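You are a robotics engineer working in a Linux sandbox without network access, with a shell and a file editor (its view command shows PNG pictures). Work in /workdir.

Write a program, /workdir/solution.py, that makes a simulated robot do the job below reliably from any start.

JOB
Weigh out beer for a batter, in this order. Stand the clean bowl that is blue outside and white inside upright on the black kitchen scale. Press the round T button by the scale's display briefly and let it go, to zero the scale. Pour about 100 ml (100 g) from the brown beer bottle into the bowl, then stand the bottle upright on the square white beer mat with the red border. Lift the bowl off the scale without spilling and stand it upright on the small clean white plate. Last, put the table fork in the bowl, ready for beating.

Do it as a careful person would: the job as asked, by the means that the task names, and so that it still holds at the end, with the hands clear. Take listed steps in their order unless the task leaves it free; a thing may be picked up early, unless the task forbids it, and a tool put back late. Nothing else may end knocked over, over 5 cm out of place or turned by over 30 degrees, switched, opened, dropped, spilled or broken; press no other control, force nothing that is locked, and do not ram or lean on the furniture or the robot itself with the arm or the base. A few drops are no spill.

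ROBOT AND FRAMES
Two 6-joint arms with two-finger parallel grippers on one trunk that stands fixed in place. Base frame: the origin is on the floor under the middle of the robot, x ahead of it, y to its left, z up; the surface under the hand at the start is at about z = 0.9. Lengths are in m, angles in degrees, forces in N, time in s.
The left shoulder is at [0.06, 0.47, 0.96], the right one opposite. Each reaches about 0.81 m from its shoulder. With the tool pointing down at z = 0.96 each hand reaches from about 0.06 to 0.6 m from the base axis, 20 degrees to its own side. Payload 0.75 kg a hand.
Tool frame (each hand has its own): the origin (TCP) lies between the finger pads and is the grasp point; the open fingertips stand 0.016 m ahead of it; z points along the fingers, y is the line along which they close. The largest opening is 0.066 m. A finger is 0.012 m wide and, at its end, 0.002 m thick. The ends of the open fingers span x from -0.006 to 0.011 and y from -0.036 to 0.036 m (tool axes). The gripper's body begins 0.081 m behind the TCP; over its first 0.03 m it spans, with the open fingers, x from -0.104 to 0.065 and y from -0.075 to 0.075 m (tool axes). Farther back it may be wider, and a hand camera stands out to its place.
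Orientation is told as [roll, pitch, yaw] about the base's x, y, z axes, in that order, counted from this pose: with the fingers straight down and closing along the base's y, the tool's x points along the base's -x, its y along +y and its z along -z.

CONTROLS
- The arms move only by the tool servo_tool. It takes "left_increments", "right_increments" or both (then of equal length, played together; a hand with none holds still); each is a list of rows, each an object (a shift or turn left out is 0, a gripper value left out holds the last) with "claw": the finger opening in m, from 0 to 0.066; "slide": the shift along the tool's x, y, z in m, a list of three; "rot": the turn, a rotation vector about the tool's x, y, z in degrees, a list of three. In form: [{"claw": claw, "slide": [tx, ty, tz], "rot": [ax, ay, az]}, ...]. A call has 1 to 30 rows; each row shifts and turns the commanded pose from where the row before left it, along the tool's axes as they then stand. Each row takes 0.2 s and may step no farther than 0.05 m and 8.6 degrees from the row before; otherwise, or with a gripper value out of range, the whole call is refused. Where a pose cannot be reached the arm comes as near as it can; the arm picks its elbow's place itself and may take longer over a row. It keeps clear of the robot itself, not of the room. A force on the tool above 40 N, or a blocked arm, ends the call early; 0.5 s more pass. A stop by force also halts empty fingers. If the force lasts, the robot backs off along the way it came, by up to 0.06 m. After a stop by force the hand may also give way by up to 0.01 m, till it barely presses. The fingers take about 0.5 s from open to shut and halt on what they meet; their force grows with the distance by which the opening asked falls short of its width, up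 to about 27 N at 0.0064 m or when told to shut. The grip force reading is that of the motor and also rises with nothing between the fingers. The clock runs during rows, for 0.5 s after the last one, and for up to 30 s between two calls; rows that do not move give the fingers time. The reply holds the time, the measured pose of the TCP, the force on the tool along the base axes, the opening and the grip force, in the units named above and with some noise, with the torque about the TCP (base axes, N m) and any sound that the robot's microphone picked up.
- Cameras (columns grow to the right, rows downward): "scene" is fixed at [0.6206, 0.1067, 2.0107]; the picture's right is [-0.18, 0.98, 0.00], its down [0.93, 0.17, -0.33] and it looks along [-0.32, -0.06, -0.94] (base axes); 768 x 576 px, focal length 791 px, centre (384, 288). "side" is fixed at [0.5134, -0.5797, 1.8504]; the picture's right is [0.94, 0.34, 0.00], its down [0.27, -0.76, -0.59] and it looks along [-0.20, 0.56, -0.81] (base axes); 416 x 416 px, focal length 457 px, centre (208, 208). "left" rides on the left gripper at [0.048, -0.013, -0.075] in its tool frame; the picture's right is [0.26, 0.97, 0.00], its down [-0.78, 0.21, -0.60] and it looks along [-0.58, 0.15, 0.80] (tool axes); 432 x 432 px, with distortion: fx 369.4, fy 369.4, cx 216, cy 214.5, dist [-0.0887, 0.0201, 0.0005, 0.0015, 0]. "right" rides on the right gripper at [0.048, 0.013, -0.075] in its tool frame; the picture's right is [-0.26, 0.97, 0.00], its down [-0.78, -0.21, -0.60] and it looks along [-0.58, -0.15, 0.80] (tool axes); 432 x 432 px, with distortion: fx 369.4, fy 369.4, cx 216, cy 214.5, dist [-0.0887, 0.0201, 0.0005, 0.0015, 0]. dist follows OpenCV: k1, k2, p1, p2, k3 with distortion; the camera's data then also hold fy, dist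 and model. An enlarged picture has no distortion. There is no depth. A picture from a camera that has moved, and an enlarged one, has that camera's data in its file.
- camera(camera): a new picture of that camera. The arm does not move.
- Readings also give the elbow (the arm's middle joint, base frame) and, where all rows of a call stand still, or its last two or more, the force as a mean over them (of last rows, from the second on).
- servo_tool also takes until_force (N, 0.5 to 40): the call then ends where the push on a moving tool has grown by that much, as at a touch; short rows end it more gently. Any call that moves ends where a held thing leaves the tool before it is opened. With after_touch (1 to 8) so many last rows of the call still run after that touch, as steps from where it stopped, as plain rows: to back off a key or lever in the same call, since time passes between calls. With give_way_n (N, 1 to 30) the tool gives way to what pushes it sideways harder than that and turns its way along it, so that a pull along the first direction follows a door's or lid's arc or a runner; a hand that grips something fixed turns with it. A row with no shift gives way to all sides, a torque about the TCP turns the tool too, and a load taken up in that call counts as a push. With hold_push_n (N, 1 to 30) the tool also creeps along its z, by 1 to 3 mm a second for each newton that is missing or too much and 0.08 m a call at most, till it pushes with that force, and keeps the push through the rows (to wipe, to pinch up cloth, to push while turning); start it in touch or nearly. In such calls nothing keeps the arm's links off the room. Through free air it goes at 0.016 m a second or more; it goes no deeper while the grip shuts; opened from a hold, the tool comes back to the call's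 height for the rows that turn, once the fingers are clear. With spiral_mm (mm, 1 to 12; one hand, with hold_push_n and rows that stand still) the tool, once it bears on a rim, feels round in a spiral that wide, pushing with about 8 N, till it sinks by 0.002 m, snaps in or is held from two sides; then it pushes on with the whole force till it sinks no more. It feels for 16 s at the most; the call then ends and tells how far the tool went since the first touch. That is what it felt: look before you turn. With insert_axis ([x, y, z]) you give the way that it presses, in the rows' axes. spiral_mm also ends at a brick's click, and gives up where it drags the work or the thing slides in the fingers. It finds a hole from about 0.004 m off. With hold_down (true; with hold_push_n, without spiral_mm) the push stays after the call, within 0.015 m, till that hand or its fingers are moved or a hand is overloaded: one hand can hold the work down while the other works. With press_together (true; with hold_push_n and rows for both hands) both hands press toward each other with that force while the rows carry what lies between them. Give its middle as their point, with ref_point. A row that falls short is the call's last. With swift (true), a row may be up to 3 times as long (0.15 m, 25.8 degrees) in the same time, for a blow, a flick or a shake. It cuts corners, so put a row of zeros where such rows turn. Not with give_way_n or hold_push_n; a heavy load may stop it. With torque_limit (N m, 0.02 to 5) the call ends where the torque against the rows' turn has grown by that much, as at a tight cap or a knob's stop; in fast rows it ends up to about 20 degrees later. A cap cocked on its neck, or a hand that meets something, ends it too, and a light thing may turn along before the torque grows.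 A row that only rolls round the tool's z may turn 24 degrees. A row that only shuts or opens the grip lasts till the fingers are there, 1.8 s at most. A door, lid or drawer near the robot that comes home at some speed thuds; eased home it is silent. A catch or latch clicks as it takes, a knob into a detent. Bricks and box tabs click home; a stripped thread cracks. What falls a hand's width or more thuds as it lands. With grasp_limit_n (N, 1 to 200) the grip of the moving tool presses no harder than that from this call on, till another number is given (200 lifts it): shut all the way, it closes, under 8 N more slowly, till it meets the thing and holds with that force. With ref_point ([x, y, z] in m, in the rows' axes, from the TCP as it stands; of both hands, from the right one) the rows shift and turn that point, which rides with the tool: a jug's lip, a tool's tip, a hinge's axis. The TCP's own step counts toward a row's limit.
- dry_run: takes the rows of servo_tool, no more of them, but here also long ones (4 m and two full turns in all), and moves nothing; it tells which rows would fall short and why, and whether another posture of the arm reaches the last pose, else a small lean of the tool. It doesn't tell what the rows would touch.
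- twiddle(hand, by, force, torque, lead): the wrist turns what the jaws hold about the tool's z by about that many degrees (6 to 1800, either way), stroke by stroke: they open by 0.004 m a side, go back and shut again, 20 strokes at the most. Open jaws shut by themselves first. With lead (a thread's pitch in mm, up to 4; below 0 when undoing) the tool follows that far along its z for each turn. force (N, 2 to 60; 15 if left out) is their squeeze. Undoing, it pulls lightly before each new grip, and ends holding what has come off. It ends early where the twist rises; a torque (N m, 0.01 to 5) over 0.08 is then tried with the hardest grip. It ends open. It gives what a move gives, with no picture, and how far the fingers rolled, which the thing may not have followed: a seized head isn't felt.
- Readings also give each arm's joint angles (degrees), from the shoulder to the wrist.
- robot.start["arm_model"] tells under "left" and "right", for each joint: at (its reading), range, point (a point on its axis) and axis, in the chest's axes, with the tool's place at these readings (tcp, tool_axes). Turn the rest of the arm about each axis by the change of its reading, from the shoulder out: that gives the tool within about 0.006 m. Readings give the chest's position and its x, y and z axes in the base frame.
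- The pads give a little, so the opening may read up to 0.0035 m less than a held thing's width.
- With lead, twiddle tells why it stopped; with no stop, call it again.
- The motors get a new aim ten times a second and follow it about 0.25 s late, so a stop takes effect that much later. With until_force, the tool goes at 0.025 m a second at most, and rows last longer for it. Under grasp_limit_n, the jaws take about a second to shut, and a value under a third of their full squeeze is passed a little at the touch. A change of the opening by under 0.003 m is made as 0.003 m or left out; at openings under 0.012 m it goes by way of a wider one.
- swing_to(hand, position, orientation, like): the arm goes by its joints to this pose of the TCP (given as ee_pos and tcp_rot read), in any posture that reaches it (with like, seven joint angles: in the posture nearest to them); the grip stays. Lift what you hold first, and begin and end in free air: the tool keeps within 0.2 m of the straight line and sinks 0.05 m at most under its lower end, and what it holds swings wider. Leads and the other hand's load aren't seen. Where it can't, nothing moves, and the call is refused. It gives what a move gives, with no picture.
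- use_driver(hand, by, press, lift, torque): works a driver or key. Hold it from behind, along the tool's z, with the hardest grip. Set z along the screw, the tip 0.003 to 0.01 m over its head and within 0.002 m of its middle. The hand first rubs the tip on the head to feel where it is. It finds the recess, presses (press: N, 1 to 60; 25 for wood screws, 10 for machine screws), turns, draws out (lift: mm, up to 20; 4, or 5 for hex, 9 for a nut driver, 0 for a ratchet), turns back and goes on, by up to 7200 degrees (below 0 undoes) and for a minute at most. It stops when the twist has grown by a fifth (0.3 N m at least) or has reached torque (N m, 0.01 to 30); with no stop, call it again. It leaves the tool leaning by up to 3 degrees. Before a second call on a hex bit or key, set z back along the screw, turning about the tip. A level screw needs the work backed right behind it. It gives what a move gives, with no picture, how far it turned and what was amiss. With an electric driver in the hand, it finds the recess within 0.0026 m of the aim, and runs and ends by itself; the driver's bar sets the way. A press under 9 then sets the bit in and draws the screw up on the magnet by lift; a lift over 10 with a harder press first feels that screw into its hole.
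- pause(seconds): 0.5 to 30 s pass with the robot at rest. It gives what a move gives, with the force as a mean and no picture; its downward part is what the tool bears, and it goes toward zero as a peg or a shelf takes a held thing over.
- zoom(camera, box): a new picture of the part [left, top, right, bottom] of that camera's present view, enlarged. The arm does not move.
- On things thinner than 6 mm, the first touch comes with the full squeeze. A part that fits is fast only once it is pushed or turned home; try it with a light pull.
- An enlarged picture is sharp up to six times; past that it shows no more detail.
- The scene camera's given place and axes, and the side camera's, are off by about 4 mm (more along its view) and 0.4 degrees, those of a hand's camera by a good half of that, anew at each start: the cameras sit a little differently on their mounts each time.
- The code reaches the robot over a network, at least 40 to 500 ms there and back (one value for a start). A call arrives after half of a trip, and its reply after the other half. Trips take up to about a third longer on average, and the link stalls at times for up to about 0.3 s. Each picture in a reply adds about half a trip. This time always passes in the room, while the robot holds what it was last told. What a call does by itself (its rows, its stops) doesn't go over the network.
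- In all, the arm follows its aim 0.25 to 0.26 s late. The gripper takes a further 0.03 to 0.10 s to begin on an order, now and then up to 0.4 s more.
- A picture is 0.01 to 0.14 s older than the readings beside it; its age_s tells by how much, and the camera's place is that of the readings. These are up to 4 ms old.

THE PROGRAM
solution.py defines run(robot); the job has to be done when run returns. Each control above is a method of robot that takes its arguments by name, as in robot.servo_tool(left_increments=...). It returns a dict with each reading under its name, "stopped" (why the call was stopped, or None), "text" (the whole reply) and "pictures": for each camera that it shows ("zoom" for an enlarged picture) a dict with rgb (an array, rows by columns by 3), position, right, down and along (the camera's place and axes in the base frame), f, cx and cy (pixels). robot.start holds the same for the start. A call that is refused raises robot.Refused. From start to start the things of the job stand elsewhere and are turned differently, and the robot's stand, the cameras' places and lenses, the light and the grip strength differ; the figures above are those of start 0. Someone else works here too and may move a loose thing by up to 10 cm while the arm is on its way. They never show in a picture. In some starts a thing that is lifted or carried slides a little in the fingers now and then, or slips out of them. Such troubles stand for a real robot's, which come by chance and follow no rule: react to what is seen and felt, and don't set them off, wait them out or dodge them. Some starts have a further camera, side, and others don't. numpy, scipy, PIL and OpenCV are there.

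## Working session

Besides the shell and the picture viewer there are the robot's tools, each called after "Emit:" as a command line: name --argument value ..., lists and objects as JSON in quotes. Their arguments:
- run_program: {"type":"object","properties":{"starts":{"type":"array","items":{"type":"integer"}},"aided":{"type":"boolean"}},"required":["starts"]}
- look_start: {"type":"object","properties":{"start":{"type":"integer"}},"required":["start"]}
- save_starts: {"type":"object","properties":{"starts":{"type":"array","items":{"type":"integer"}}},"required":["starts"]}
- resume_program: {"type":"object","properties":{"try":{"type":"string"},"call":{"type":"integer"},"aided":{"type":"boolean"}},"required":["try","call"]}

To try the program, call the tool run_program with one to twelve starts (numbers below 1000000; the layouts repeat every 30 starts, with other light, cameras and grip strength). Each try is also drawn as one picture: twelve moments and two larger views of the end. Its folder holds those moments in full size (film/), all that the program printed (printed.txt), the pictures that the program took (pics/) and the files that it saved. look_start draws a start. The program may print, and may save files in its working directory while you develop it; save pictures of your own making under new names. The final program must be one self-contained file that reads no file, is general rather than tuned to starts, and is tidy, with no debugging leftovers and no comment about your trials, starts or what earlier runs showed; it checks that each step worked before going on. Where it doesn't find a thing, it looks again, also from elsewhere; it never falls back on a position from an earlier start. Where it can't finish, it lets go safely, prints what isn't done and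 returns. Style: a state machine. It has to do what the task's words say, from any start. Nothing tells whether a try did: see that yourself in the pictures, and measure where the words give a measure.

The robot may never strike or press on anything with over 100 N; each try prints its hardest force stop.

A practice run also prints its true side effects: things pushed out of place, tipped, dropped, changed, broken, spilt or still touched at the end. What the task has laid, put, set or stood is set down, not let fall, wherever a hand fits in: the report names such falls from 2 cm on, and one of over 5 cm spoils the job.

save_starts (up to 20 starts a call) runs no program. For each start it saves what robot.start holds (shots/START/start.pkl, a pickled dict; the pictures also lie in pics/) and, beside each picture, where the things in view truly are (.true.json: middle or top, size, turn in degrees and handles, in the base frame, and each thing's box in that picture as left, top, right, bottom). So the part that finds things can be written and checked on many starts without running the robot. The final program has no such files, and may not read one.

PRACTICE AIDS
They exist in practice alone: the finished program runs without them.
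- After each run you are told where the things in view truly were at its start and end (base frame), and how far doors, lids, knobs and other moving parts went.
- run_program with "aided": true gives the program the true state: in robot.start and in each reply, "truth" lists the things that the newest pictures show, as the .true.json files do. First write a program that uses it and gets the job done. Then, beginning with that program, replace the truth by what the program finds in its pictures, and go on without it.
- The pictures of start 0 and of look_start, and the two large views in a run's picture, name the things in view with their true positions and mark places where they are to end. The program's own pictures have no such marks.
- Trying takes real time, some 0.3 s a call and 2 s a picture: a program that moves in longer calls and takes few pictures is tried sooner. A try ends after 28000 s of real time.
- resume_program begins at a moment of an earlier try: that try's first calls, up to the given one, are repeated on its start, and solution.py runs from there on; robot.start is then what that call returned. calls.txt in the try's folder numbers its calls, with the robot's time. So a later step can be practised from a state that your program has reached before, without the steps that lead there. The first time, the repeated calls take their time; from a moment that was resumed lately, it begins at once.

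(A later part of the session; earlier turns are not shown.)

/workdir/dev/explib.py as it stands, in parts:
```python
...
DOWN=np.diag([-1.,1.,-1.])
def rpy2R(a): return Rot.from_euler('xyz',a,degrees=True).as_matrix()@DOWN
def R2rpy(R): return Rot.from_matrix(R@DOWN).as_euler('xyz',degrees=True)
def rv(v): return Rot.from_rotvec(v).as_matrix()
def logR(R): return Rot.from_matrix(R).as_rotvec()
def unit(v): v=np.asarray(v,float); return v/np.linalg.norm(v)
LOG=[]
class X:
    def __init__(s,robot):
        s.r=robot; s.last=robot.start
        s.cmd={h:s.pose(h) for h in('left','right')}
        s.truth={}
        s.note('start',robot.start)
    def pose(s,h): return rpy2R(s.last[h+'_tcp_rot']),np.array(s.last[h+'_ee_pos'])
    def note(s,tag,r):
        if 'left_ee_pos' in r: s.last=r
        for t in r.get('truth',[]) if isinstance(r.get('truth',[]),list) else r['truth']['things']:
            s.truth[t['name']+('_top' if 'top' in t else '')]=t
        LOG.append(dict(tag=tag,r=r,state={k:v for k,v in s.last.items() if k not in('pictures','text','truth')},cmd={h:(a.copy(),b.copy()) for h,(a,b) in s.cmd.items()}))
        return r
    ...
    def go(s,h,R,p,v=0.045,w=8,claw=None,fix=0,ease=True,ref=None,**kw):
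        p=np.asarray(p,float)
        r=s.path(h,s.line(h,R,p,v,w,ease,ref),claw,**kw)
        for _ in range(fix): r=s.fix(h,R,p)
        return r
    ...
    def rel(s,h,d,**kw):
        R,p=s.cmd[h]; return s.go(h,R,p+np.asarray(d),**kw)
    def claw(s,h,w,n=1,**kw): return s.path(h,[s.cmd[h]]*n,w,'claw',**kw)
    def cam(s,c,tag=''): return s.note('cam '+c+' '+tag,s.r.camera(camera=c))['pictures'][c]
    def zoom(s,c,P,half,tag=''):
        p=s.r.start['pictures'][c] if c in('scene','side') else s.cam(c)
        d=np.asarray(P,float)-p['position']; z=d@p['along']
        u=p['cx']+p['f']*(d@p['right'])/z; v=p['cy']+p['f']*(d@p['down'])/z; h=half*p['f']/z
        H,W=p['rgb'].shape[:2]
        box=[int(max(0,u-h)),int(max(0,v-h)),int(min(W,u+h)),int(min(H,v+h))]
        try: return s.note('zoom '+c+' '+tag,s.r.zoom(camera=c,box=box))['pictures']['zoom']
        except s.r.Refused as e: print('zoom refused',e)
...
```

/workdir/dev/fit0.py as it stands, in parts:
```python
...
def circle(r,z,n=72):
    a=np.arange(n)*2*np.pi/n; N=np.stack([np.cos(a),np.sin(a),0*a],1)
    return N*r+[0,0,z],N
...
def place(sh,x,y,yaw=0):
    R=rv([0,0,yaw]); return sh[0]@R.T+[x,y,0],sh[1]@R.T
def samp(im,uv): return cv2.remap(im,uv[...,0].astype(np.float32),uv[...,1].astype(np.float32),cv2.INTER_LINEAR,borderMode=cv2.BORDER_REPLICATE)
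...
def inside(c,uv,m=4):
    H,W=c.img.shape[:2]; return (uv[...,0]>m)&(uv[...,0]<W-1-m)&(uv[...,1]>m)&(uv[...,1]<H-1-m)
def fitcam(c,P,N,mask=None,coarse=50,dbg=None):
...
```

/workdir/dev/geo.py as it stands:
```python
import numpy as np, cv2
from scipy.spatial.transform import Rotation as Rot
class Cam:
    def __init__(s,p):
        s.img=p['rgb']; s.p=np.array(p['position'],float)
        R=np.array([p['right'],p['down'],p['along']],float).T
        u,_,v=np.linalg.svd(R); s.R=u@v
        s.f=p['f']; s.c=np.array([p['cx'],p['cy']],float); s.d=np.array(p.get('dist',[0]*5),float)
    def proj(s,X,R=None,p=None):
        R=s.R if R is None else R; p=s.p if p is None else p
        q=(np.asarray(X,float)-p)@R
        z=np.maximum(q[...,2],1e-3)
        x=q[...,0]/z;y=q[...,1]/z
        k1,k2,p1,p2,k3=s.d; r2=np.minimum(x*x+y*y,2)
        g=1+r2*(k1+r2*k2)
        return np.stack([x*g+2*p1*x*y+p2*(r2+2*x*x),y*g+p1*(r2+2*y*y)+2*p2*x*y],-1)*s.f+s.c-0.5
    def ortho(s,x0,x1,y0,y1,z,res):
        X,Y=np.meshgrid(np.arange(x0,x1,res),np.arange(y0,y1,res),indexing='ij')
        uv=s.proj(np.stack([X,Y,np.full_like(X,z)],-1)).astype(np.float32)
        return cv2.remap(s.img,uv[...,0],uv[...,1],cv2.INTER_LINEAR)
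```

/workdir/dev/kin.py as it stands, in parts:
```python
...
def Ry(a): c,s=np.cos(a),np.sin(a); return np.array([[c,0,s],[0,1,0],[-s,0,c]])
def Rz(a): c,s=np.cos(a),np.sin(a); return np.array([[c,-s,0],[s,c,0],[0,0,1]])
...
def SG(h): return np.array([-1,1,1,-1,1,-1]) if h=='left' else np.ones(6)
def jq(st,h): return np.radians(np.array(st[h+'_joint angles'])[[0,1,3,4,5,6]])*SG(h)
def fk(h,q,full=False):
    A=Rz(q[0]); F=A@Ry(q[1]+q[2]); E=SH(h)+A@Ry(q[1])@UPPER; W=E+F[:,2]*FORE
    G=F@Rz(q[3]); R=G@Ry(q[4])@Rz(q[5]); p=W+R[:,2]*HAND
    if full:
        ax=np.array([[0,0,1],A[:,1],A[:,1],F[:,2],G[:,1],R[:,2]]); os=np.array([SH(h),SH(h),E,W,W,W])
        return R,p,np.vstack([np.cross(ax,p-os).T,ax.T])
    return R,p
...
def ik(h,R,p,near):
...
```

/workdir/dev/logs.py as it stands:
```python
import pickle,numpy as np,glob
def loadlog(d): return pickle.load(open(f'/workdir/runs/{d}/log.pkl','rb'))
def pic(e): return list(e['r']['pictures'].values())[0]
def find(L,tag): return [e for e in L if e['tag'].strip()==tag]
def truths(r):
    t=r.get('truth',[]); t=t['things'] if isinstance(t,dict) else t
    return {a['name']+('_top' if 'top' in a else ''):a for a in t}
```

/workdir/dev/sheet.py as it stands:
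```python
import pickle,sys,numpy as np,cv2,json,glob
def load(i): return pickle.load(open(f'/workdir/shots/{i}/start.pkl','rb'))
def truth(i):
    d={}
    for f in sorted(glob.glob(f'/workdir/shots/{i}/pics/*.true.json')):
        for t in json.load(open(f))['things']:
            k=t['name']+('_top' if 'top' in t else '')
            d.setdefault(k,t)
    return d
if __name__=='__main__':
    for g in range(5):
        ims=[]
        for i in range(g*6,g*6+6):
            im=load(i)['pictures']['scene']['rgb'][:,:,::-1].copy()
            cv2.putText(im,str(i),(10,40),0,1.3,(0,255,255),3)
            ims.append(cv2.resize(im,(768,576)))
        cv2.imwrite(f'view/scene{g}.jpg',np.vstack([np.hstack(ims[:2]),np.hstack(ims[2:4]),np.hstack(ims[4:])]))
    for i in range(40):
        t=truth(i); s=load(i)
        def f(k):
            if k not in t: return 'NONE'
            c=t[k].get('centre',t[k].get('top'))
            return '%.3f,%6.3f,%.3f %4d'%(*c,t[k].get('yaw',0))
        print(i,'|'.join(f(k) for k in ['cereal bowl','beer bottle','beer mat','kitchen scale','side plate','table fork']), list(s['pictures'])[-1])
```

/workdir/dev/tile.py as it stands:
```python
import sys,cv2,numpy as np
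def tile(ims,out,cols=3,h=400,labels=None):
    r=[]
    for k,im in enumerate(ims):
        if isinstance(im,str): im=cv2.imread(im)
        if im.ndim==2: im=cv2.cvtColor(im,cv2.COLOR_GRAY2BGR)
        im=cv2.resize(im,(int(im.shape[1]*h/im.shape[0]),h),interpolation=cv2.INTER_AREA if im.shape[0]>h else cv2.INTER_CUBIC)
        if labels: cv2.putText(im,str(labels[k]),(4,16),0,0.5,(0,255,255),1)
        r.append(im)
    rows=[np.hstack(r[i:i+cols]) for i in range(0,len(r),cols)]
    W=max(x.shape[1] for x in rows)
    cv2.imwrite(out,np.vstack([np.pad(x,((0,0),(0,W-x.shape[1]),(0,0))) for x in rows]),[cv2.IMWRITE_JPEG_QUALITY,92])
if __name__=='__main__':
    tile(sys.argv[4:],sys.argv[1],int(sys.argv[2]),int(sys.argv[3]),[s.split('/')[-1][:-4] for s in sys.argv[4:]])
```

```bash
cd /workdir; cat > dev/t9.py <<'E'
from logs import *
exec(open('dev/explib.py').read()); exec(open('dev/kin.py').read())
np.set_printoptions(precision=2,suppress=True,linewidth=200)
for s in (0,):
    L=loadlog(f'004_start{s}'); h='right'; n=0
    for e in L:
        if e['tag'] in('move','start'):
            st=e['state']; q0=jq(st,h); R=rpy2R(st[h+'_tcp_rot']); p=np.array(st[h+'_ee_pos']); q=ik(h,R,p,q0); qc=ik(h,*e['cmd'][h],q0)
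            Jm=fk(h,q,True)[2]; tau=Jm.T@np.r_[st[h+'_contact_force'],st[h+'_torque']]
            print(st['time_s'],np.degrees(q).round(0),'dq',np.degrees(qc-q),'rot',np.degrees(logR(e['cmd'][h][0]@R.T)),'tau',tau)
            n+=1
            if n>22: break
E
python3 dev/t9.py
```

```text
0.0 [  0. -19.  91.  -0. 109.  -0.] dq [0. 0. 0. 0. 0. 0.] rot [0. 0. 0.] tau [ 0.24 -0.02  0.04  0.19  0.06  0.02]
4.3 [  0. -19.  91.  -0. 109.  -0.] dq [-0.   -0.07  0.08  0.   -0.11  0.  ] rot [ 0.  -0.1 -0. ] tau [ 0.27  0.23  0.28  0.21 -0.24  0.04]
7.3 [-61.  -8.  72.   1. 117.  -1.] dq [ 0.35  0.33 -0.78 -0.66  0.14  0.46] rot [-0.56  0.37 -0.4 ] tau [ 0.56  0.6   4.06  0.33  2.37 -0.01]
11.7 [ 17. -15.  78.   0. 117.  17.] dq [-0.4   0.02  0.32  0.   -0.34 -0.7 ] rot [0.  0.  0.3] tau [ 0.01  0.92  4.27  0.05  2.29 -0.08]
14.4 [ 52. -12.  96.  -9.  86.  -4.] dq [-0.16  0.36  0.43  0.42 -0.51 -0.28] rot [-0.05  0.49  0.23] tau [-0.01 -1.53 -1.41 -0.21  0.29  0.01]
15.4 [ 52. -12.  96.  -9.  86.  -5.] dq [-0.15  0.18  0.46  0.4  -0.52 -0.06] rot [0.12 0.38 0.03] tau [-0.18 -1.56 -1.11 -0.26  0.47  0.01]
17.1 [ 31. -40. 130.  14.  60. -24.] dq [-0.68 -0.46  0.23  1.06 -0.26 -0.79] rot [ 0.91 -0.23 -0.09] tau [-0.02 -0.34 -3.77  0.4  -1.84 -0.  ]
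18.1 [ 31. -40. 130.  14.  60. -24.] dq [-0.67 -0.4   0.12  1.05 -0.21 -0.92] rot [ 0.85 -0.3   0.05] tau [-0.09 -0.26 -3.52  0.33 -1.68 -0.01]
19.9 [ 50. -31. 101.   3.  88.  25.] dq [-0.84  0.89 -1.35  0.88  0.87 -0.48] rot [ 0.11  0.73 -0.05] tau [-0.14  1.15  4.38 -0.21  1.85 -0.04]
21.0 [ 50. -31. 101.   3.  88.  25.] dq [-0.93  0.75 -1.14  1.05  0.56 -0.71] rot [0.37 0.62 0.11] tau [-0.27  0.8   3.69 -0.31  1.56 -0.07]
23.0 [ 26.  16.  63.  23. 109.   5.] dq [-0.38  0.18  0.05  0.58  0.07 -0.73] rot [0.6  0.31 0.42] tau [ 1.83  0.98  4.44 -0.29  2.83  0.08]
24.0 [ 26.  16.  63.  23. 109.   5.] dq [-0.37  0.01  0.35  0.59 -0.13 -0.57] rot [0.6  0.31 0.22] tau [ 1.47  0.95  4.45 -0.44  2.89  0.08]
26.4 [ 63.  25.  62. -20. 106.  39.] dq [-0.16 -0.39 -0.    0.28 -0.2  -0.16] rot [0.61 0.03 0.06] tau [-1.35  1.29  4.96  0.45  3.29 -0.05]
27.4 [ 63.  25.  61. -20. 107.  39.] dq [-0.17 -0.46  0.11  0.36 -0.3  -0.12] rot [0.7  0.07 0.07] tau [-1.28  1.17  4.75  0.47  3.19 -0.05]
29.7 [ 32.  -6.  79.  16. 102.  10.] dq [-0.73 -1.19 -0.09  0.85  0.42 -0.83] rot [ 1.16 -0.58  0.44] tau [-0.57  0.69 -2.47 -0.01 -2.6   0.03]
30.6 [ 31.  -6.  79.  16. 102.   9.] dq [-0.57 -1.16 -0.1   0.6   0.34 -0.53] rot [ 0.98 -0.67  0.23] tau [-0.62  0.63 -2.68 -0.03 -2.68  0.06]
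32.9 [ 89. -32. 127. -35.  74.  60.] dq [ 0.02 -0.4  -0.1   0.16  0.14 -0.26] rot [0.24 0.1  0.14] tau [ 0.54 -0.63 -3.01 -0.7  -1.75  0.01]
33.8 [ 89. -32. 127. -35.  74.  60.] dq [-0.08 -0.3  -0.28  0.17  0.1  -0.13] rot [ 0.43  0.13 -0.05] tau [-0.05 -0.24 -1.41 -0.48 -1.02  0.06]
36.1 [ 64. -20. 103. -10.  75.  65.] dq [-0.69  0.07 -0.17  0.76 -0.32 -0.07] rot [ 0.67  0.48 -0.47] tau [-0.01  1.02  4.47  0.33  2.16 -0.07]
37.1 [ 64. -20. 102. -10.  75.  66.] dq [-0.7  -0.   -0.1   0.79 -0.33 -0.48] rot [ 0.57  0.38 -0.1 ] tau [-0.31  0.85  4.31  0.3   2.23 -0.  ]
39.3 [ 28.  -2.  97.  21.  78. -10.] dq [ 0.07  0.22 -0.54  0.45  0.28 -0.09] rot [0.43 0.13 0.22] tau [ 0.99  1.25  4.46 -0.5   2.14  0.  ]
40.3 [ 28.  -2.  97.  21.  78. -10.] dq [ 0.11  0.07 -0.35  0.45  0.23 -0.08] rot [0.43 0.13 0.22] tau [ 1.11  0.72  4.11 -0.37  2.14  0.  ]
41.9 [ 29. -13. 108.  16.  71. -26.] dq [ 0.05 -1.39  0.48  0.3  -0.26 -0.6 ] rot [ 0.77 -1.07  0.52] tau [-0.69 -0.17 -4.4   0.37 -2.53  0.04]
```

```bash
cd /workdir; cat > dev/t10.py <<'E'
from logs import *
from fit0 import *
from sheet import truth
from tile import tile
ims=[]
def carve(c,R,p,mask,cx,cy,zs,r0):
    out=[]
    for z in zs:
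        r=r0
        while r>0:
            uv=c.proj(place(circle(r,z,180),cx,cy)[0],R,p); ok=inside(c,uv)
            if (samp(mask.astype(np.float32),uv[None])[0][ok]<.5).sum()<=2: break
            r-=.0002
        out.append(round(r*1e3,1))
    return out
for s in (0,1,4):
    L=loadlog(f'004_start{s}'); T=truth(s)
    c=Cam(pic(find(L,'zoom side cereal bowl')[0])); x,y,_=T['cereal bowl']['centre']
    P,N=place(circle(.0735,.968),x,y); r=fitcam(c,P,N,coarse=40)
    im=c.img.astype(np.float32); im=cv2.GaussianBlur(im,(0,0),1)
    m=((im[:,:,2]>im[:,:,0]*1.6+4)|(im.sum(2)>330)).astype(np.uint8)
    cv2.fillPoly(m,[c.proj(place(circle(.0745,.968),x,y)[0],r['R'],r['p']).round().astype(np.int32)],1)
    m=cv2.morphologyEx(m,cv2.MORPH_CLOSE,np.ones((5,5),np.uint8))
    print(s,carve(c,r['R'],r['p'],m,x,y,np.arange(.968,.899,-.005),.08))
    ims.append(m*255)
    # bottle overlay
    c=Cam(pic(find(L,'zoom side beer bottle')[0])); x,y,_=T['beer bottle']['centre']
    if s!=4:
      n=c.p[:2]-[x,y]; n/=np.linalg.norm(n); t=np.array([-n[1],n[0]])
      im=(255*(c.img/255.)**.6).astype(np.uint8)[:,:,::-1].copy(); k=2; im=cv2.resize(im,None,fx=k,fy=k,interpolation=cv2.INTER_CUBIC)
      for z,rr in[(.9,.0295),(1.015,.0295),(1.05,.0185),(1.08,.0145),(1.107,.013)]:
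        for a in c.proj(place(circle(rr,z,40),x,y)[0],r['R'],r['p']): cv2.circle(im,tuple(np.round(a*k+.5).astype(int)),1,(0,255,255),-1)
      ims.append(im[:,200:-200])
tile([ims[1],ims[3]],'view/a.jpg',6,800)
E
python3 dev/t10.py
```

```text
0 [74.4, 74.0, 72.4, 71.2, 70.0, 68.6, 65.6, 61.8, 58.0, 54.2, 50.2, 46.4, 42.4, 38.6]
1 [74.4, 73.8, 72.6, 71.4, 70.2, 68.6, 66.4, 64.0, 60.6, 57.0, 52.8, 48.4, 43.8, 39.4]
4 [74.6, 73.6, 71.6, 70.0, 69.0, 68.4, 66.2, 63.0, 59.4, 54.4, 48.6, 42.2, 35.4, 28.4]
```

View /workdir/view/a.jpg

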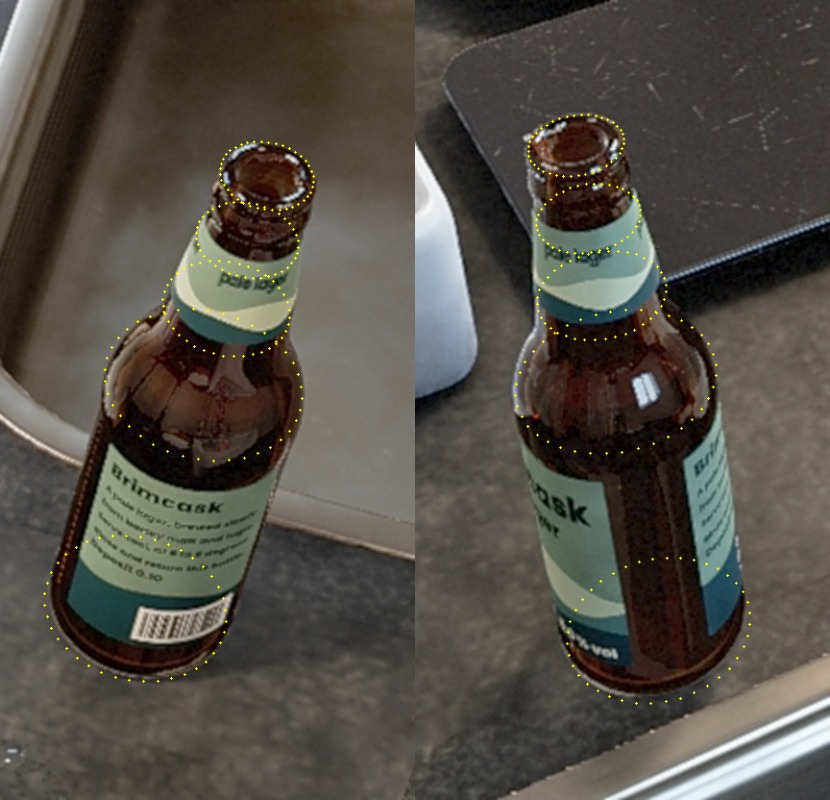

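```bash
cd /workdir; cat > dev/exp2.py <<'E'
OFFS={0:{'right':[-1.09,-.03,-.12,2.76,.42,2.14],'left':[.21,-.49,.44,1.12,-1.78,.41]},
      1:{'right':[.69,.6,-.42,-2.22,.09,2.55],'left':[.14,-.05,-.29,.52,-.31,2.84]},
      4:{'right':[.73,-.12,.31,-1.53,-.97,3.78],'left':[.15,-.34,-.05,-.18,.15,.33]}}
import os,sys
START=int(os.getcwd().split('start')[-1].split('_')[0])
sys.stdout=open('out.txt','w',buffering=1)
np.set_printoptions(precision=4,suppress=True,linewidth=200)
def off(h): return np.radians(OFFS[START][h])*SG(h)
def qnow(x,h): return ik(h,*x.pose(h),jq(x.last,h))
def true(x,h): return fk(h,qnow(x,h)+off(h))
def toread(x,h,R,p,near=None):
    q=ik(h,R,np.asarray(p,float),qnow(x,h) if near is None else near); return fk(h,q-off(h))
def tgo(x,h,R,p,fix=0,**kw):
    Rr,pr=toread(x,h,R,p); return x.go(h,Rr,pr,fix=fix,**kw)
def swing(x,h,R,p,near=None):
    q=ik(h,R,np.asarray(p,float),qnow(x,h) if near is None else near)-off(h); Rr,pr=fk(h,q)
    like=np.degrees(q*SG(h)).tolist(); like.insert(2,0.)
    r=x.r.swing_to(hand=h,position=pr.tolist(),orientation=R2rpy(Rr).tolist(),like=like); x.cmd[h]=(Rr,pr); x.note('swing',r)
def th(x,k,c='scene'):
    t=x.truth[k]; return t['centre'],t.get('yaw'),t.get('tilt'),t.get('foot_top_z')
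def tshow(x,h,tag):
    R,p=true(x,h); L=x.last; Rm,pm=x.pose(h); Rc,pc=x.cmd[h]
    print(tag,'t',L['time_s'],'true',p,'cmd-p',np.round((pc-pm)*1e3,1),np.round(np.degrees(logR(Rc@Rm.T)),1),'F',L[h+'_contact_force'],'w',L[h+'_width'],L[h+'_gripper_force'],[ (k,v) for k,v in LOG[-1]['r'].items() if 'sound' in k or 'heard' in k or 'reach' in k])
def rimpose(c,az,flip,beta=15,depth=.012,z0=.9):
    r=np.array([np.cos(np.radians(az)),np.sin(np.radians(az)),0]); b=np.radians(beta); Z=np.array([0,0,1.])
    z=-np.cos(b)*Z-np.sin(b)*r; y=flip*(np.cos(b)*r-np.sin(b)*Z)
    return np.array([np.cross(y,z),y,z]).T,np.array([c[0],c[1],z0+.068])+r*.073+z*depth
E
cat > dev/e_bowl.py <<'E'
def experiment(x):
    x.cam('scene'); T={k:np.array(v.get('centre',v.get('top'))) for k,v in x.truth.items()}
    h='left'; c=T['cereal bowl']; pan=T['kitchen scale pan_top']; btn=T['kitchen scale tare button']
    R,p=rimpose(c,135,-1)
    swing(x,h,R,p-R[:,2]*.12); tshow(x,h,'above'); x.claw(h,.04); tshow(x,h,'above'); x.cam(h,'above')
    tgo(x,h,R,p-R[:,2]*.04,fix=1); tshow(x,h,'near')
    x.rel(h,R[:,2]*.04,v=.015); tshow(x,h,'at'); x.cam(h,'at')
    x.claw(h,0); tshow(x,h,'shut'); x.cam(h,'shut'); x.zoom('side',c,.12); print(th(x,'cereal bowl'))
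    x.rel(h,[0,0,.05],v=.015); tshow(x,h,'up'); x.cam(h,'up');  x.zoom('side',c+[0,0,.05],.12); print(th(x,'cereal bowl'))
    x.note('pause',x.r.pause(seconds=3)); x.cam(h); tshow(x,h,'wait');print(th(x,'cereal bowl'))
    d=pan-c; d[2]=0
    x.rel(h,d,v=.025); tshow(x,h,'over'); x.cam(h,'over'); print(th(x,'cereal bowl'))
    for i in range(12):
        x.rel(h,[0,0,-.004]); x.zoom('scene',btn+[0,.04,0],.05,'low'); tshow(x,h,'low'); x.cam(h); print(th(x,'cereal bowl'))
        if x.truth['cereal bowl']['centre'][2]<.9525 and x.truth['cereal bowl']['tilt']<2: break
    x.claw(h,.03); x.cam(h); print(th(x,'cereal bowl'))
    x.rel(h,-R[:,2]*.08); x.zoom('scene',btn+[0,.04,0],.05,'free')
    swing(x,h,rpy2R([0,0,0]),[.25,.45,1.2]); x.cam('scene'); print(th(x,'cereal bowl'))
    h='right'; R=rpy2R([0,-10,40]); top=btn+[0,0,.002]
    swing(x,h,R,top-R[:,2]*.12); x.claw(h,0); x.cam(h,'btn')
    tgo(x,h,R,top-R[:,2]*.016+[0,0,.015],fix=2); tshow(x,h,'over btn'); x.cam(h,'btn'); x.zoom('side',btn,.06)
    rows=x.rows(h,[(x.cmd[h][0],x.cmd[h][1]+[0,0,-.003*k]) for k in list(range(1,9))+[3,0]])
    r=x.r.servo_tool(right_increments=rows,until_force=6,after_touch=2); x.note('press',r); print(r['text']); x.cmd[h]=x.pose(h); tshow(x,h,'pressed')
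    x.zoom('scene',btn+[0,.04,0],.05,'pressed')
    x.rel(h,[0,0,.08]); x.zoom('scene',btn+[0,.04,0],.05,'after'); x.cam(h)
E
cat dev/explib.py dev/kin.py dev/exp2.py dev/e_bowl.py > solution.py
```

```text
(no output)
```

Emit:
run_program --starts '[0]' --aided true

```text
start 0: the program ran to its end; ended at 39 s after 55 calls; force stops 0; side effects: none; picture: runs/005_start0/film.png
truly, at the start (base frame, m): cereal bowl middle [0.336, 0.206, 0.934], turned -51.0 degrees; kitchen scale pan top [0.428, -0.04, 0.918], turned -90.0 degrees; kitchen scale tare button middle [0.324, -0.095, 0.919], slid to -0.0 (shut 0.0, open 0.002); beer bottle middle [0.522, 0.165, 1.004], turned -103.0 degrees; beer mat middle [0.339, 0.39, 0.901], turned 51.0 degrees; side plate top [0.42, -0.24, 0.906], turned -90.0 degrees; table fork middle [0.261, -0.242, 0.907], turned -93.0 degrees; dish brush middle [0.371, -0.705, 0.916], turned 0.0 degrees; side plate middle [0.42, -0.24, 0.91], turned -90.0 degrees; kitchen scale middle [0.41, -0.04, 0.909], turned -90.0 degrees; relief valve middle [0.628, -0.513, 0.96], slid to -0.0 (shut 0.0, open 0.008); sprayer plunger middle [0.615, -0.529, 0.928], slid to 0.0 (shut 0.0, open 0.085); sprayer pump head middle [0.639, -0.422, 0.945], turned -5.0 degrees; funnel middle [0.605, -0.665, 0.962], turned -90.0 degrees; thumb lever middle [0.661, -0.53, 0.912], turned to -0.0 degrees (shut 0.0, open 14.0)
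truly, at the end (base frame, m): cereal bowl middle [0.427, -0.04, 0.952], turned -51.0 degrees; kitchen scale pan top [0.428, -0.04, 0.918], turned -90.0 degrees; kitchen scale tare button middle [0.324, -0.095, 0.919], slid to -0.0 (shut 0.0, open 0.002); beer bottle middle [0.522, 0.165, 1.004], turned -103.0 degrees; beer mat middle [0.339, 0.39, 0.901], turned 51.0 degrees; side plate top [0.42, -0.24, 0.906], turned -90.0 degrees; table fork middle [0.261, -0.242, 0.907], turned -93.0 degrees; kitchen scale middle [0.41, -0.04, 0.909], turned -90.0 degrees; side plate middle [0.42, -0.24, 0.91], turned -90.0 degrees; sink plug middle [0.365, 0.68, 0.913], turned -90.0 degrees; dish drainer middle [0.698, -0.127, 0.95], turned -90.0 degrees; patterned tumbler middle [0.652, 0.109, 0.946], turned -78.0 degrees
truly, parts that move: kitchen scale tare button slides from 0 (shut) to 2 (open) mm: -0 at the start, -0 to -0 on the way, -0 at the end; relief valve slides from 0 (shut) to 8 (open) mm: -0 at the start, -0 to -0 on the way, -0 at the end; sprayer plunger slides from 0 (shut) to 85 (open) mm: 0 at the start, 0 to 0 on the way, 0 at the end; thumb lever turns from 0 (shut) to 14 (open) degrees: -0 at the start, -0 to -0 on the way, -0 at the end
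```

```bash
cd /workdir; cut -c1-260 runs/005_start0/out.txt | grep -v -E '^(left_|chest|right_(el|jo|wi|gr))'; cat > dev/pics.py <<'E'
import sys
from logs import *
from tile import tile
L=loadlog(sys.argv[1]); pat=sys.argv[2].split('|'); 
E=[e for e in L[1:] if e['r'].get('pictures') and any(p in e['tag'] for p in pat)]
if len(sys.argv)>5: E=eval('E['+sys.argv[5]+']')
tile([pic(e)['rgb'][:,:,::-1].copy() for e in E],'view/a.jpg',int(sys.argv[3]),int(sys.argv[4]),[e['tag'] for e in E])
E
python3 dev/pics.py 005_start0 'above|at|shut|up|btn|side|free|pressed|after' 5 300
```

```text
above t 2.7 true [0.2662 0.2755 1.0664] cmd-p [-1.6  1.8  5.8] [-1.2 -1.2 -0.1] F [8.4, -10.0, 7.4] w 0.066 0.0 []
above t 3.6 true [0.2656 0.2763 1.0667] cmd-p [-1.   1.   5.5] [-0.9 -1.  -0.2] F [8.6, -9.7, 7.7] w 0.0401 0.1 []
near t 5.6 true [0.2792 0.2629 0.9931] cmd-p [ 0.8 -1.8 -1.7] [-0.3 -0.   0.1] F [1.2, -0.4, 7.9] w 0.0401 0.1 []
at t 7.2 true [0.2869 0.2552 0.954 ] cmd-p [ 0.6 -1.2 -1. ] [-0.3 -0.   0.1] F [2.4, -1.0, 7.5] w 0.0401 0.1 []
shut t 8.2 true [0.2874 0.2547 0.9538] cmd-p [ 0.1 -0.7 -0.8] [0.1 0.  0. ] F [2.6, -4.1, 11.6] w 0.0109 27.2 []
([0.335, 0.207, 0.934], -51.0, 0, [0.9, 0.968])
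up t 10.2 true [0.2835 0.2574 0.9859] cmd-p [ 3.8 -3.7 16.7] [-1.9 -2.1 -0. ] F [0.8, 0.5, -13.0] w 0.0105 27.1 []
([0.329, 0.211, 0.956], -51.0, 9, [0.91, 1.002])
wait t 13.9 true [0.2839 0.2568 0.9875] cmd-p [ 3.4 -3.1 15.2] [-1.7 -1.9 -0. ] F [2.1, -1.0, -10.7] w 0.0105 27.3 []
([0.33, 0.211, 0.958], -51.0, 9, [0.912, 1.004])
over t 17.7 true [0.3774 0.0099 0.9896] cmd-p [-0.1 -3.3 15. ] [-1.3 -1.2  0.2] F [-15.6, 24.1, -11.7] w 0.0105 27.2 []
([0.425, -0.036, 0.958], -52.0, 8, [0.913, 1.004])
low t 18.6 true [0.3776 0.0091 0.9894] cmd-p [-0.4 -2.5 11.2] [-1.1 -1.   0.2] F [0.7, 0.3, 1.7] w 0.0105 27.1 []
([0.425, -0.037, 0.959], -52.0, 8, [0.914, 1.004])
low t 19.5 true [0.3784 0.0083 0.9865] cmd-p [-1.2 -1.7 10.1] [-0.9 -0.7  0.1] F [6.7, -8.2, 6.6] w 0.0105 26.9 []
([0.426, -0.038, 0.956], -52.0, 8, [0.912, 1.001])
low t 20.5 true [0.378  0.008  0.9822] cmd-p [-0.8 -1.4 10.4] [-0.9 -0.7  0. ] F [8.7, -11.1, 7.5] w 0.0105 26.9 []
([0.426, -0.039, 0.955], -52.0, 5, [0.914, 0.996])
low t 21.4 true [0.378  0.0078 0.9789] cmd-p [-0.8 -1.2  9.7] [-0.8 -0.7  0. ] F [8.8, -12.0, 8.2] w 0.0105 27.1 []
([0.426, -0.039, 0.954], -51.0, 3, [0.916, 0.992])
low t 22.4 true [0.3783 0.0074 0.9771] cmd-p [-1.1 -0.7  7.5] [-0.7 -0.5 -0.1] F [8.4, -11.4, 7.8] w 0.0105 27.0 []
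([0.427, -0.04, 0.953], -51.0, 2, [0.916, 0.99])
low t 23.3 true [0.3781 0.0074 0.9738] cmd-p [-0.9 -0.7  6.8] [-0.7 -0.5 -0.1] F [6.3, -9.0, 10.8] w 0.0109 27.5 []
([0.427, -0.04, 0.952], -51.0, 0, [0.918, 0.986])
([0.427, -0.04, 0.952], -51.0, 0, [0.918, 0.986])
([0.427, -0.04, 0.952], -51.0, 0, [0.918, 0.986])
over btn t 34.5 true [ 0.3213 -0.097   0.9483] cmd-p [ 1.7 -0.4  7.6] [ 1.  -0.7  0.1] F [1.7, 3.7, 1.5] w 0.0 21.4 []
time_s: 37.8
right_ee_pos: [0.3213, -0.0998, 0.9381]
right_tcp_rot: [-2.9, -9.8, 44.5]
right_contact_force: [-3.0, -3.5, -6.6]
right_torque: [0.25, -0.26, 0.03]
right joints allow a turn about the tool's z of: [160.0, -190.0]
a touch in row 9; it went on from row 10
heard: click
pressed t 37.8 true [ 0.3207 -0.1009  0.9382] cmd-p [0. 0. 0.] [0. 0. 0.] F [-3.0, -3.5, -6.6] w 0.0 21.2 [('heard', 'click')]
```

View /workdir/view/a.jpg

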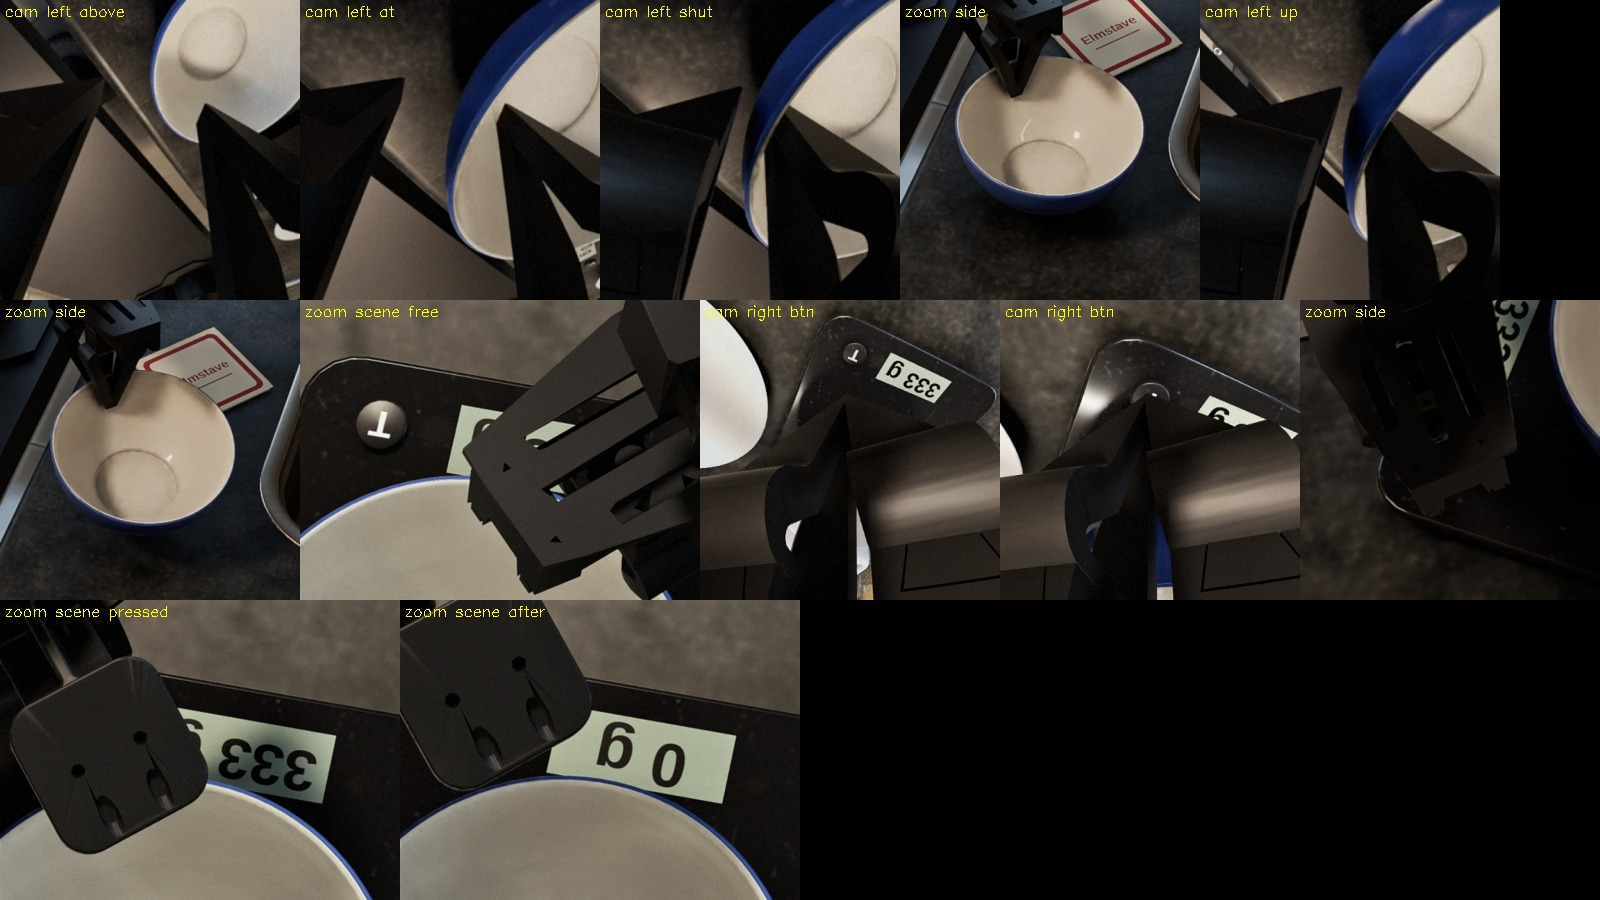

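```bash
cd /workdir; python3 - <<'E'
s=open('dev/explib.py').read()
s=s.replace("""        s.r=robot; s.last=robot.start
""","""        s.r=robot; s.last=robot.start; s.first=pickle.load(open(f'/workdir/shots/{START}/start.pkl','rb'))
        if 'left_ee_pos' not in s.last: s.last=robot.pause(seconds=.5)
""").replace("p=s.r.start['pictures'][c] if","p=s.first['pictures'][c] if")
open('dev/explib.py','w').write(s)
E
cat >> dev/exp2.py <<'E'
def bottlepose(az,phi,tilt=0,side=1,gamma=0):
    a=Rz(np.radians(az)); R=a@rv([np.radians(tilt*side),0,0])@Rz(np.radians(gamma))@Ry(np.radians(-90+phi))@DOWN
    return R
E
cat > dev/e_pour.py <<'E'
def experiment(x):
    x.cam('scene'); T={k:np.array(v.get('centre',v.get('top'))) for k,v in x.truth.items()}
    b=T['beer bottle']; pan=T['cereal bowl']; disp=np.array([.324,-.04,.918]); mat=T['beer mat']
    h='right'; R=rpy2R([0,-12,35]); swing(x,h,R,[.245,-.17,1.13]); x.claw(h,.066); x.cam(h,'watch')
    h='left'; phi=20; H=.09; az=-38
    R=bottlepose(az,phi); p=np.array([b[0],b[1],.9+H]); a=unit([R[0,2],R[1,2],0])
    x.claw(h,.066)
    swing(x,h,R,p-a*.14+[0,0,.1],near=np.radians([-35,0,100,0,-40,0])); tshow(x,h,'pre'); print(x.last['left_joint angles']); x.cam(h,'pre')
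    tgo(x,h,R,p-a*.14+[0,0,.03],fix=1); x.cam(h,'pre'); tshow(x,h,'pre')
    tgo(x,h,R,p-a*.09,fix=1); x.cam(h,'pre'); tshow(x,h,'pre')
    tgo(x,h,R,p-a*.05,fix=2); x.cam(h,'pre'); tshow(x,h,'pre');x.zoom('side',p,.14,'pre')
    x.rel(h,a*.05,v=.01); tshow(x,h,'at'); x.cam(h,'at'); print(th(x,'beer bottle'))
    x.claw(h,0); tshow(x,h,'shut'); x.zoom('side',p,.14,'shut'); print(th(x,'beer bottle'))
    x.rel(h,[0,0,.09],v=.02); tshow(x,h,'up'); x.zoom('side',p+[0,0,.05],.14,'up'); print(th(x,'beer bottle'))
    lip=R.T@np.array([0,0,.207-H])
    az=-35
    def pose(t,z):
        Rt=bottlepose(az,phi,t,1,-10); d=Rz(np.radians(az))@[0,-1,0]
        return Rt,np.array([pan[0],pan[1],z])-d*.015-Rt@lip
    Rt,pt=pose(40,1.15); tgo(x,h,Rt,pt,v=.02,w=4,fix=1); tshow(x,h,'40'); print(x.last['left_joint angles']); x.cam('right','40'); print(th(x,'beer bottle'))
    def step(t,z,**kw):
        q=qnow(x,h); Rr,pr=toread(x,h,*pose(t,z)); Rm,pm=x.pose(h); Rc,pc=x.cmd[h]
        x.go(h,Rr@Rm.T@Rc,pc+pr-pm,ref=lip,**kw)
    step(60,1.09,v=.02,w=3); tshow(x,h,'60'); x.cam('right','60'); x.zoom('side',pan+[0,0,.08],.16,'60'); print(th(x,'beer bottle'))
    for t in np.arange(64,100,2.):
        step(t,np.interp(t,[60,75,90],[1.09,1.055,1.045]),v=.02,w=3)
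        R,p=true(x,h); bb=R@unit(lip); print('tilt',t,np.degrees(np.arccos(bb[2])).round(1),'lip',p+R@lip,x.last['time_s'],x.last.get('heard'))
        x.zoom('scene',disp+[.06,0,.03],.11,'pour %d'%t); print(th(x,'beer bottle'),[ (k,v) for k,v in x.truth['beer bottle'].items() if k not in('centre','size','yaw','tilt','box','foot_top_z','name')])
        if t>=84: break
    x.note('pause',x.r.pause(seconds=2)); x.zoom('scene',disp+[.06,0,.03],.11,'pour wait'); x.cam('right','end'); x.zoom('side',pan+[0,0,.08],.16,'end'); x.cam('left','end')
E
cat dev/explib.py dev/kin.py dev/exp2.py dev/e_pour.py > solution.py
```

```text
(no output)
```

Emit:
resume_program --try "005_start0" --call 55 --aided true

```text
start 0: the program crashed; ended at 79 s after 40 calls; force stops 0; side effects: beer tipped; beer is still touched; picture: runs/006_start0/film.png
truly, at the start (base frame, m): cereal bowl middle [0.336, 0.206, 0.934], turned -51.0 degrees; kitchen scale pan top [0.428, -0.04, 0.918], turned -90.0 degrees; kitchen scale tare button middle [0.324, -0.095, 0.919], slid to -0.0 (shut 0.0, open 0.002); beer bottle middle [0.522, 0.165, 1.004], turned -103.0 degrees; beer mat middle [0.339, 0.39, 0.901], turned 51.0 degrees; side plate top [0.42, -0.24, 0.906], turned -90.0 degrees; table fork middle [0.261, -0.242, 0.907], turned -93.0 degrees; dish brush middle [0.371, -0.705, 0.916], turned 0.0 degrees; side plate middle [0.42, -0.24, 0.91], turned -90.0 degrees; kitchen scale middle [0.41, -0.04, 0.909], turned -90.0 degrees; relief valve middle [0.628, -0.513, 0.96], slid to -0.0 (shut 0.0, open 0.008); sprayer plunger middle [0.615, -0.529, 0.928], slid to 0.0 (shut 0.0, open 0.085); sprayer pump head middle [0.639, -0.422, 0.945], turned -5.0 degrees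; funnel middle [0.605, -0.665, 0.962], turned -90.0 degrees; thumb lever middle [0.661, -0.53, 0.912], turned to -0.0 degrees (shut 0.0, open 14.0)
truly, at the end (base frame, m): cereal bowl middle [0.427, -0.04, 0.952], turned -51.0 degrees; kitchen scale pan top [0.428, -0.04, 0.918], turned -90.0 degrees; kitchen scale tare button middle [0.324, -0.095, 0.919], slid to -0.0 (shut 0.0, open 0.002); beer bottle middle [0.736, 0.389, 1.138], turned -129.0 degrees; beer mat middle [0.339, 0.39, 0.901], turned 51.0 degrees; side plate top [0.42, -0.24, 0.906], turned -90.0 degrees; table fork middle [0.261, -0.242, 0.907], turned -93.0 degrees; chequered chopping board middle [0.927, 0.391, 1.072], turned -90.0 degrees; mixer tap spout middle [0.829, 0.578, 1.17], turned to 24.0 degrees (shut 0.0, open 60.0); mug middle [0.85, 0.34, 0.941], turned 176.0 degrees; pump collar middle [0.872, 0.231, 0.973], turned -86.0 degrees; tap lever middle [0.9, 0.55, 0.969], turned to 0.0 degrees (shut 0.0, open 40.0); soap dispenser middle [0.872, 0.231, 0.965], turned -86.0 degrees; side plate middle [0.42, -0.24, 0.91], turned -90.0 degrees; tall glass middle [0.71, 0.175, 0.964], turned -82.0 degrees; tall glass middle [0.81, 0.178, 0.964], turned -65.0 degrees
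truly, parts that move: kitchen scale tare button slides from 0 (shut) to 2 (open) mm: -0 at the start, -0 to -0 on the way, -0 at the end; relief valve slides from 0 (shut) to 8 (open) mm: -0 at the start, -0 to -0 on the way, -0 at the end; sprayer plunger slides from 0 (shut) to 85 (open) mm: 0 at the start, 0 to 0 on the way, 0 at the end; thumb lever turns from 0 (shut) to 14 (open) degrees: -0 at the start, -0 to -0 on the way, -0 at the end; mixer tap spout turns from 0 (shut) to 60 (open) degrees: 24 at the start, 24 to 24 on the way, 24 at the end; tap lever turns from 0 (shut) to 40 (open) degrees: 0 at the start, 0 to 0 on the way, 0 at the end
Traceback (most recent call last):
  File "solution.py", line 73, in run
    try: experiment(x)
         ~~~~~~~~~~^^^
  File "solution.py", line 154, in experiment
    R,p=true(x,h); bb=R@unit(lip); print('tilt',t,np.degrees(np.arccos(bb[2])).round(1),'lip',p+R@lip,x.last['time_s'],x.last.get('heard'))
        ~~~~^^^^^
  File "solution.py", line 107, in true
    def true(x,h): return fk(h,qnow(x,h)+off(h))
                               ~~~~~~~~~^~~~~~~
TypeError: unsupported operand type(s) for +: 'NoneType' and 'float'
```

```bash
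cd /workdir; cut -c1-300 runs/006_start0/out.txt; python3 dev/pics.py 006_start0 'watch|pre|at|shut|up|40|60' 5 300
```

```text
pre t 46.8 true [0.412  0.2506 1.0888] cmd-p [-0.4  0.6  1.1] [-0.1 -0.2  0. ] F [2.8, -3.3, 1.0] w 0.066 0.1 []
[26.8, -20.6, 0.0, 130.8, -93.5, -8.6, 88.1]
pre t 48.8 true [0.4116 0.2513 1.0169] cmd-p [-1.2 -0.2  2.3] [-0.6 -0.5  0.1] F [3.4, -3.6, 3.4] w 0.066 0.0 []
pre t 50.6 true [0.4519 0.2192 0.9893] cmd-p [ 3.7 -2.5  8.1] [-0.7 -1.1 -0.4] F [-10.8, 7.5, 2.1] w 0.066 0.0 []
pre t 53.2 true [0.4829 0.1938 0.9892] cmd-p [4.  0.  9.9] [-0.8 -1.4 -0.1] F [-8.7, 3.3, 1.0] w 0.066 0.0 []
at t 55.5 true [0.5237 0.1659 0.9911] cmd-p [ 2.2 -3.3  8.3] [-0.6 -1.  -0.2] F [-12.7, 9.1, -0.3] w 0.066 0.0 []
([0.522, 0.165, 1.004], -103.0, 0, [0.9, 1.107])
shut t 57.1 true [0.5233 0.1639 0.9912] cmd-p [ 2.6 -1.3  8.2] [-0.8 -0.7  0.2] F [-10.8, 6.7, 0.6] w 0.0575 26.7 []
([0.524, 0.166, 1.004], -103.0, 1, [0.9, 1.108])
up t 59.1 true [0.5234 0.1592 1.0433] cmd-p [-2.6  0.9 40.1] [-1.9 -3.8  0. ] F [1.7, -2.1, -7.1] w 0.0571 27.2 []
([0.525, 0.161, 1.056], -105.0, 5, [0.95, 1.161])
40 t 62.0 true [0.5134 0.1384 1.0497] cmd-p [ -68.9 -205.3   21.3] [ 51.9 -40.1  -8.6] F [-8.0, 1.8, -10.8] w 0.0571 27.8 [('left hand out of reach, approached as far as the arm can', 'row 2 (row 2: joint 4 at its end (1 is at the shoulder); short by 0.014 m and 4.0 degrees)')]
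[35.3, 9.0, 0.0, 102.7, -158.8, -2.9, 147.3]
([0.514, 0.139, 1.06], -106.0, 10, [0.952, 1.168])
60 t 63.6 true [0.5161 0.1395 1.0542] cmd-p [ -91.4 -284.7   -3.5] [ 92.4 -67.8 -14. ] F [-5.3, 8.6, -11.7] w 0.0571 27.2 [('left hand out of reach, approached as far as the arm can', 'row 5 (row 5: joint 4 at its end (1 is at the shoulder); short by 0.004 m and 2.0 degrees)')]
([0.516, 0.14, 1.065], -106.0, 12, [0.956, 1.173])
tilt 64.0 20.3 lip [0.5075 0.1052 1.1768] 66.1 None
([0.523, 0.141, 1.077], -109.0, 20, [0.969, 1.185]) []
tilt 66.0 32.5 lip [0.5091 0.1031 1.1807] 68.6 None
([0.539, 0.153, 1.091], -111.0, 32, [0.984, 1.197]) []
tilt 68.0 66.2 lip [0.5525 0.1493 1.1594] 73.1 None
([0.617, 0.222, 1.114], -113.0, 65, [1.04, 1.188]) []
tilt 70.0 66.2 lip [0.6597 0.321  1.1817] 76.5 None
([0.731, 0.383, 1.163], -122.0, 68, [1.093, 1.232]) []
```

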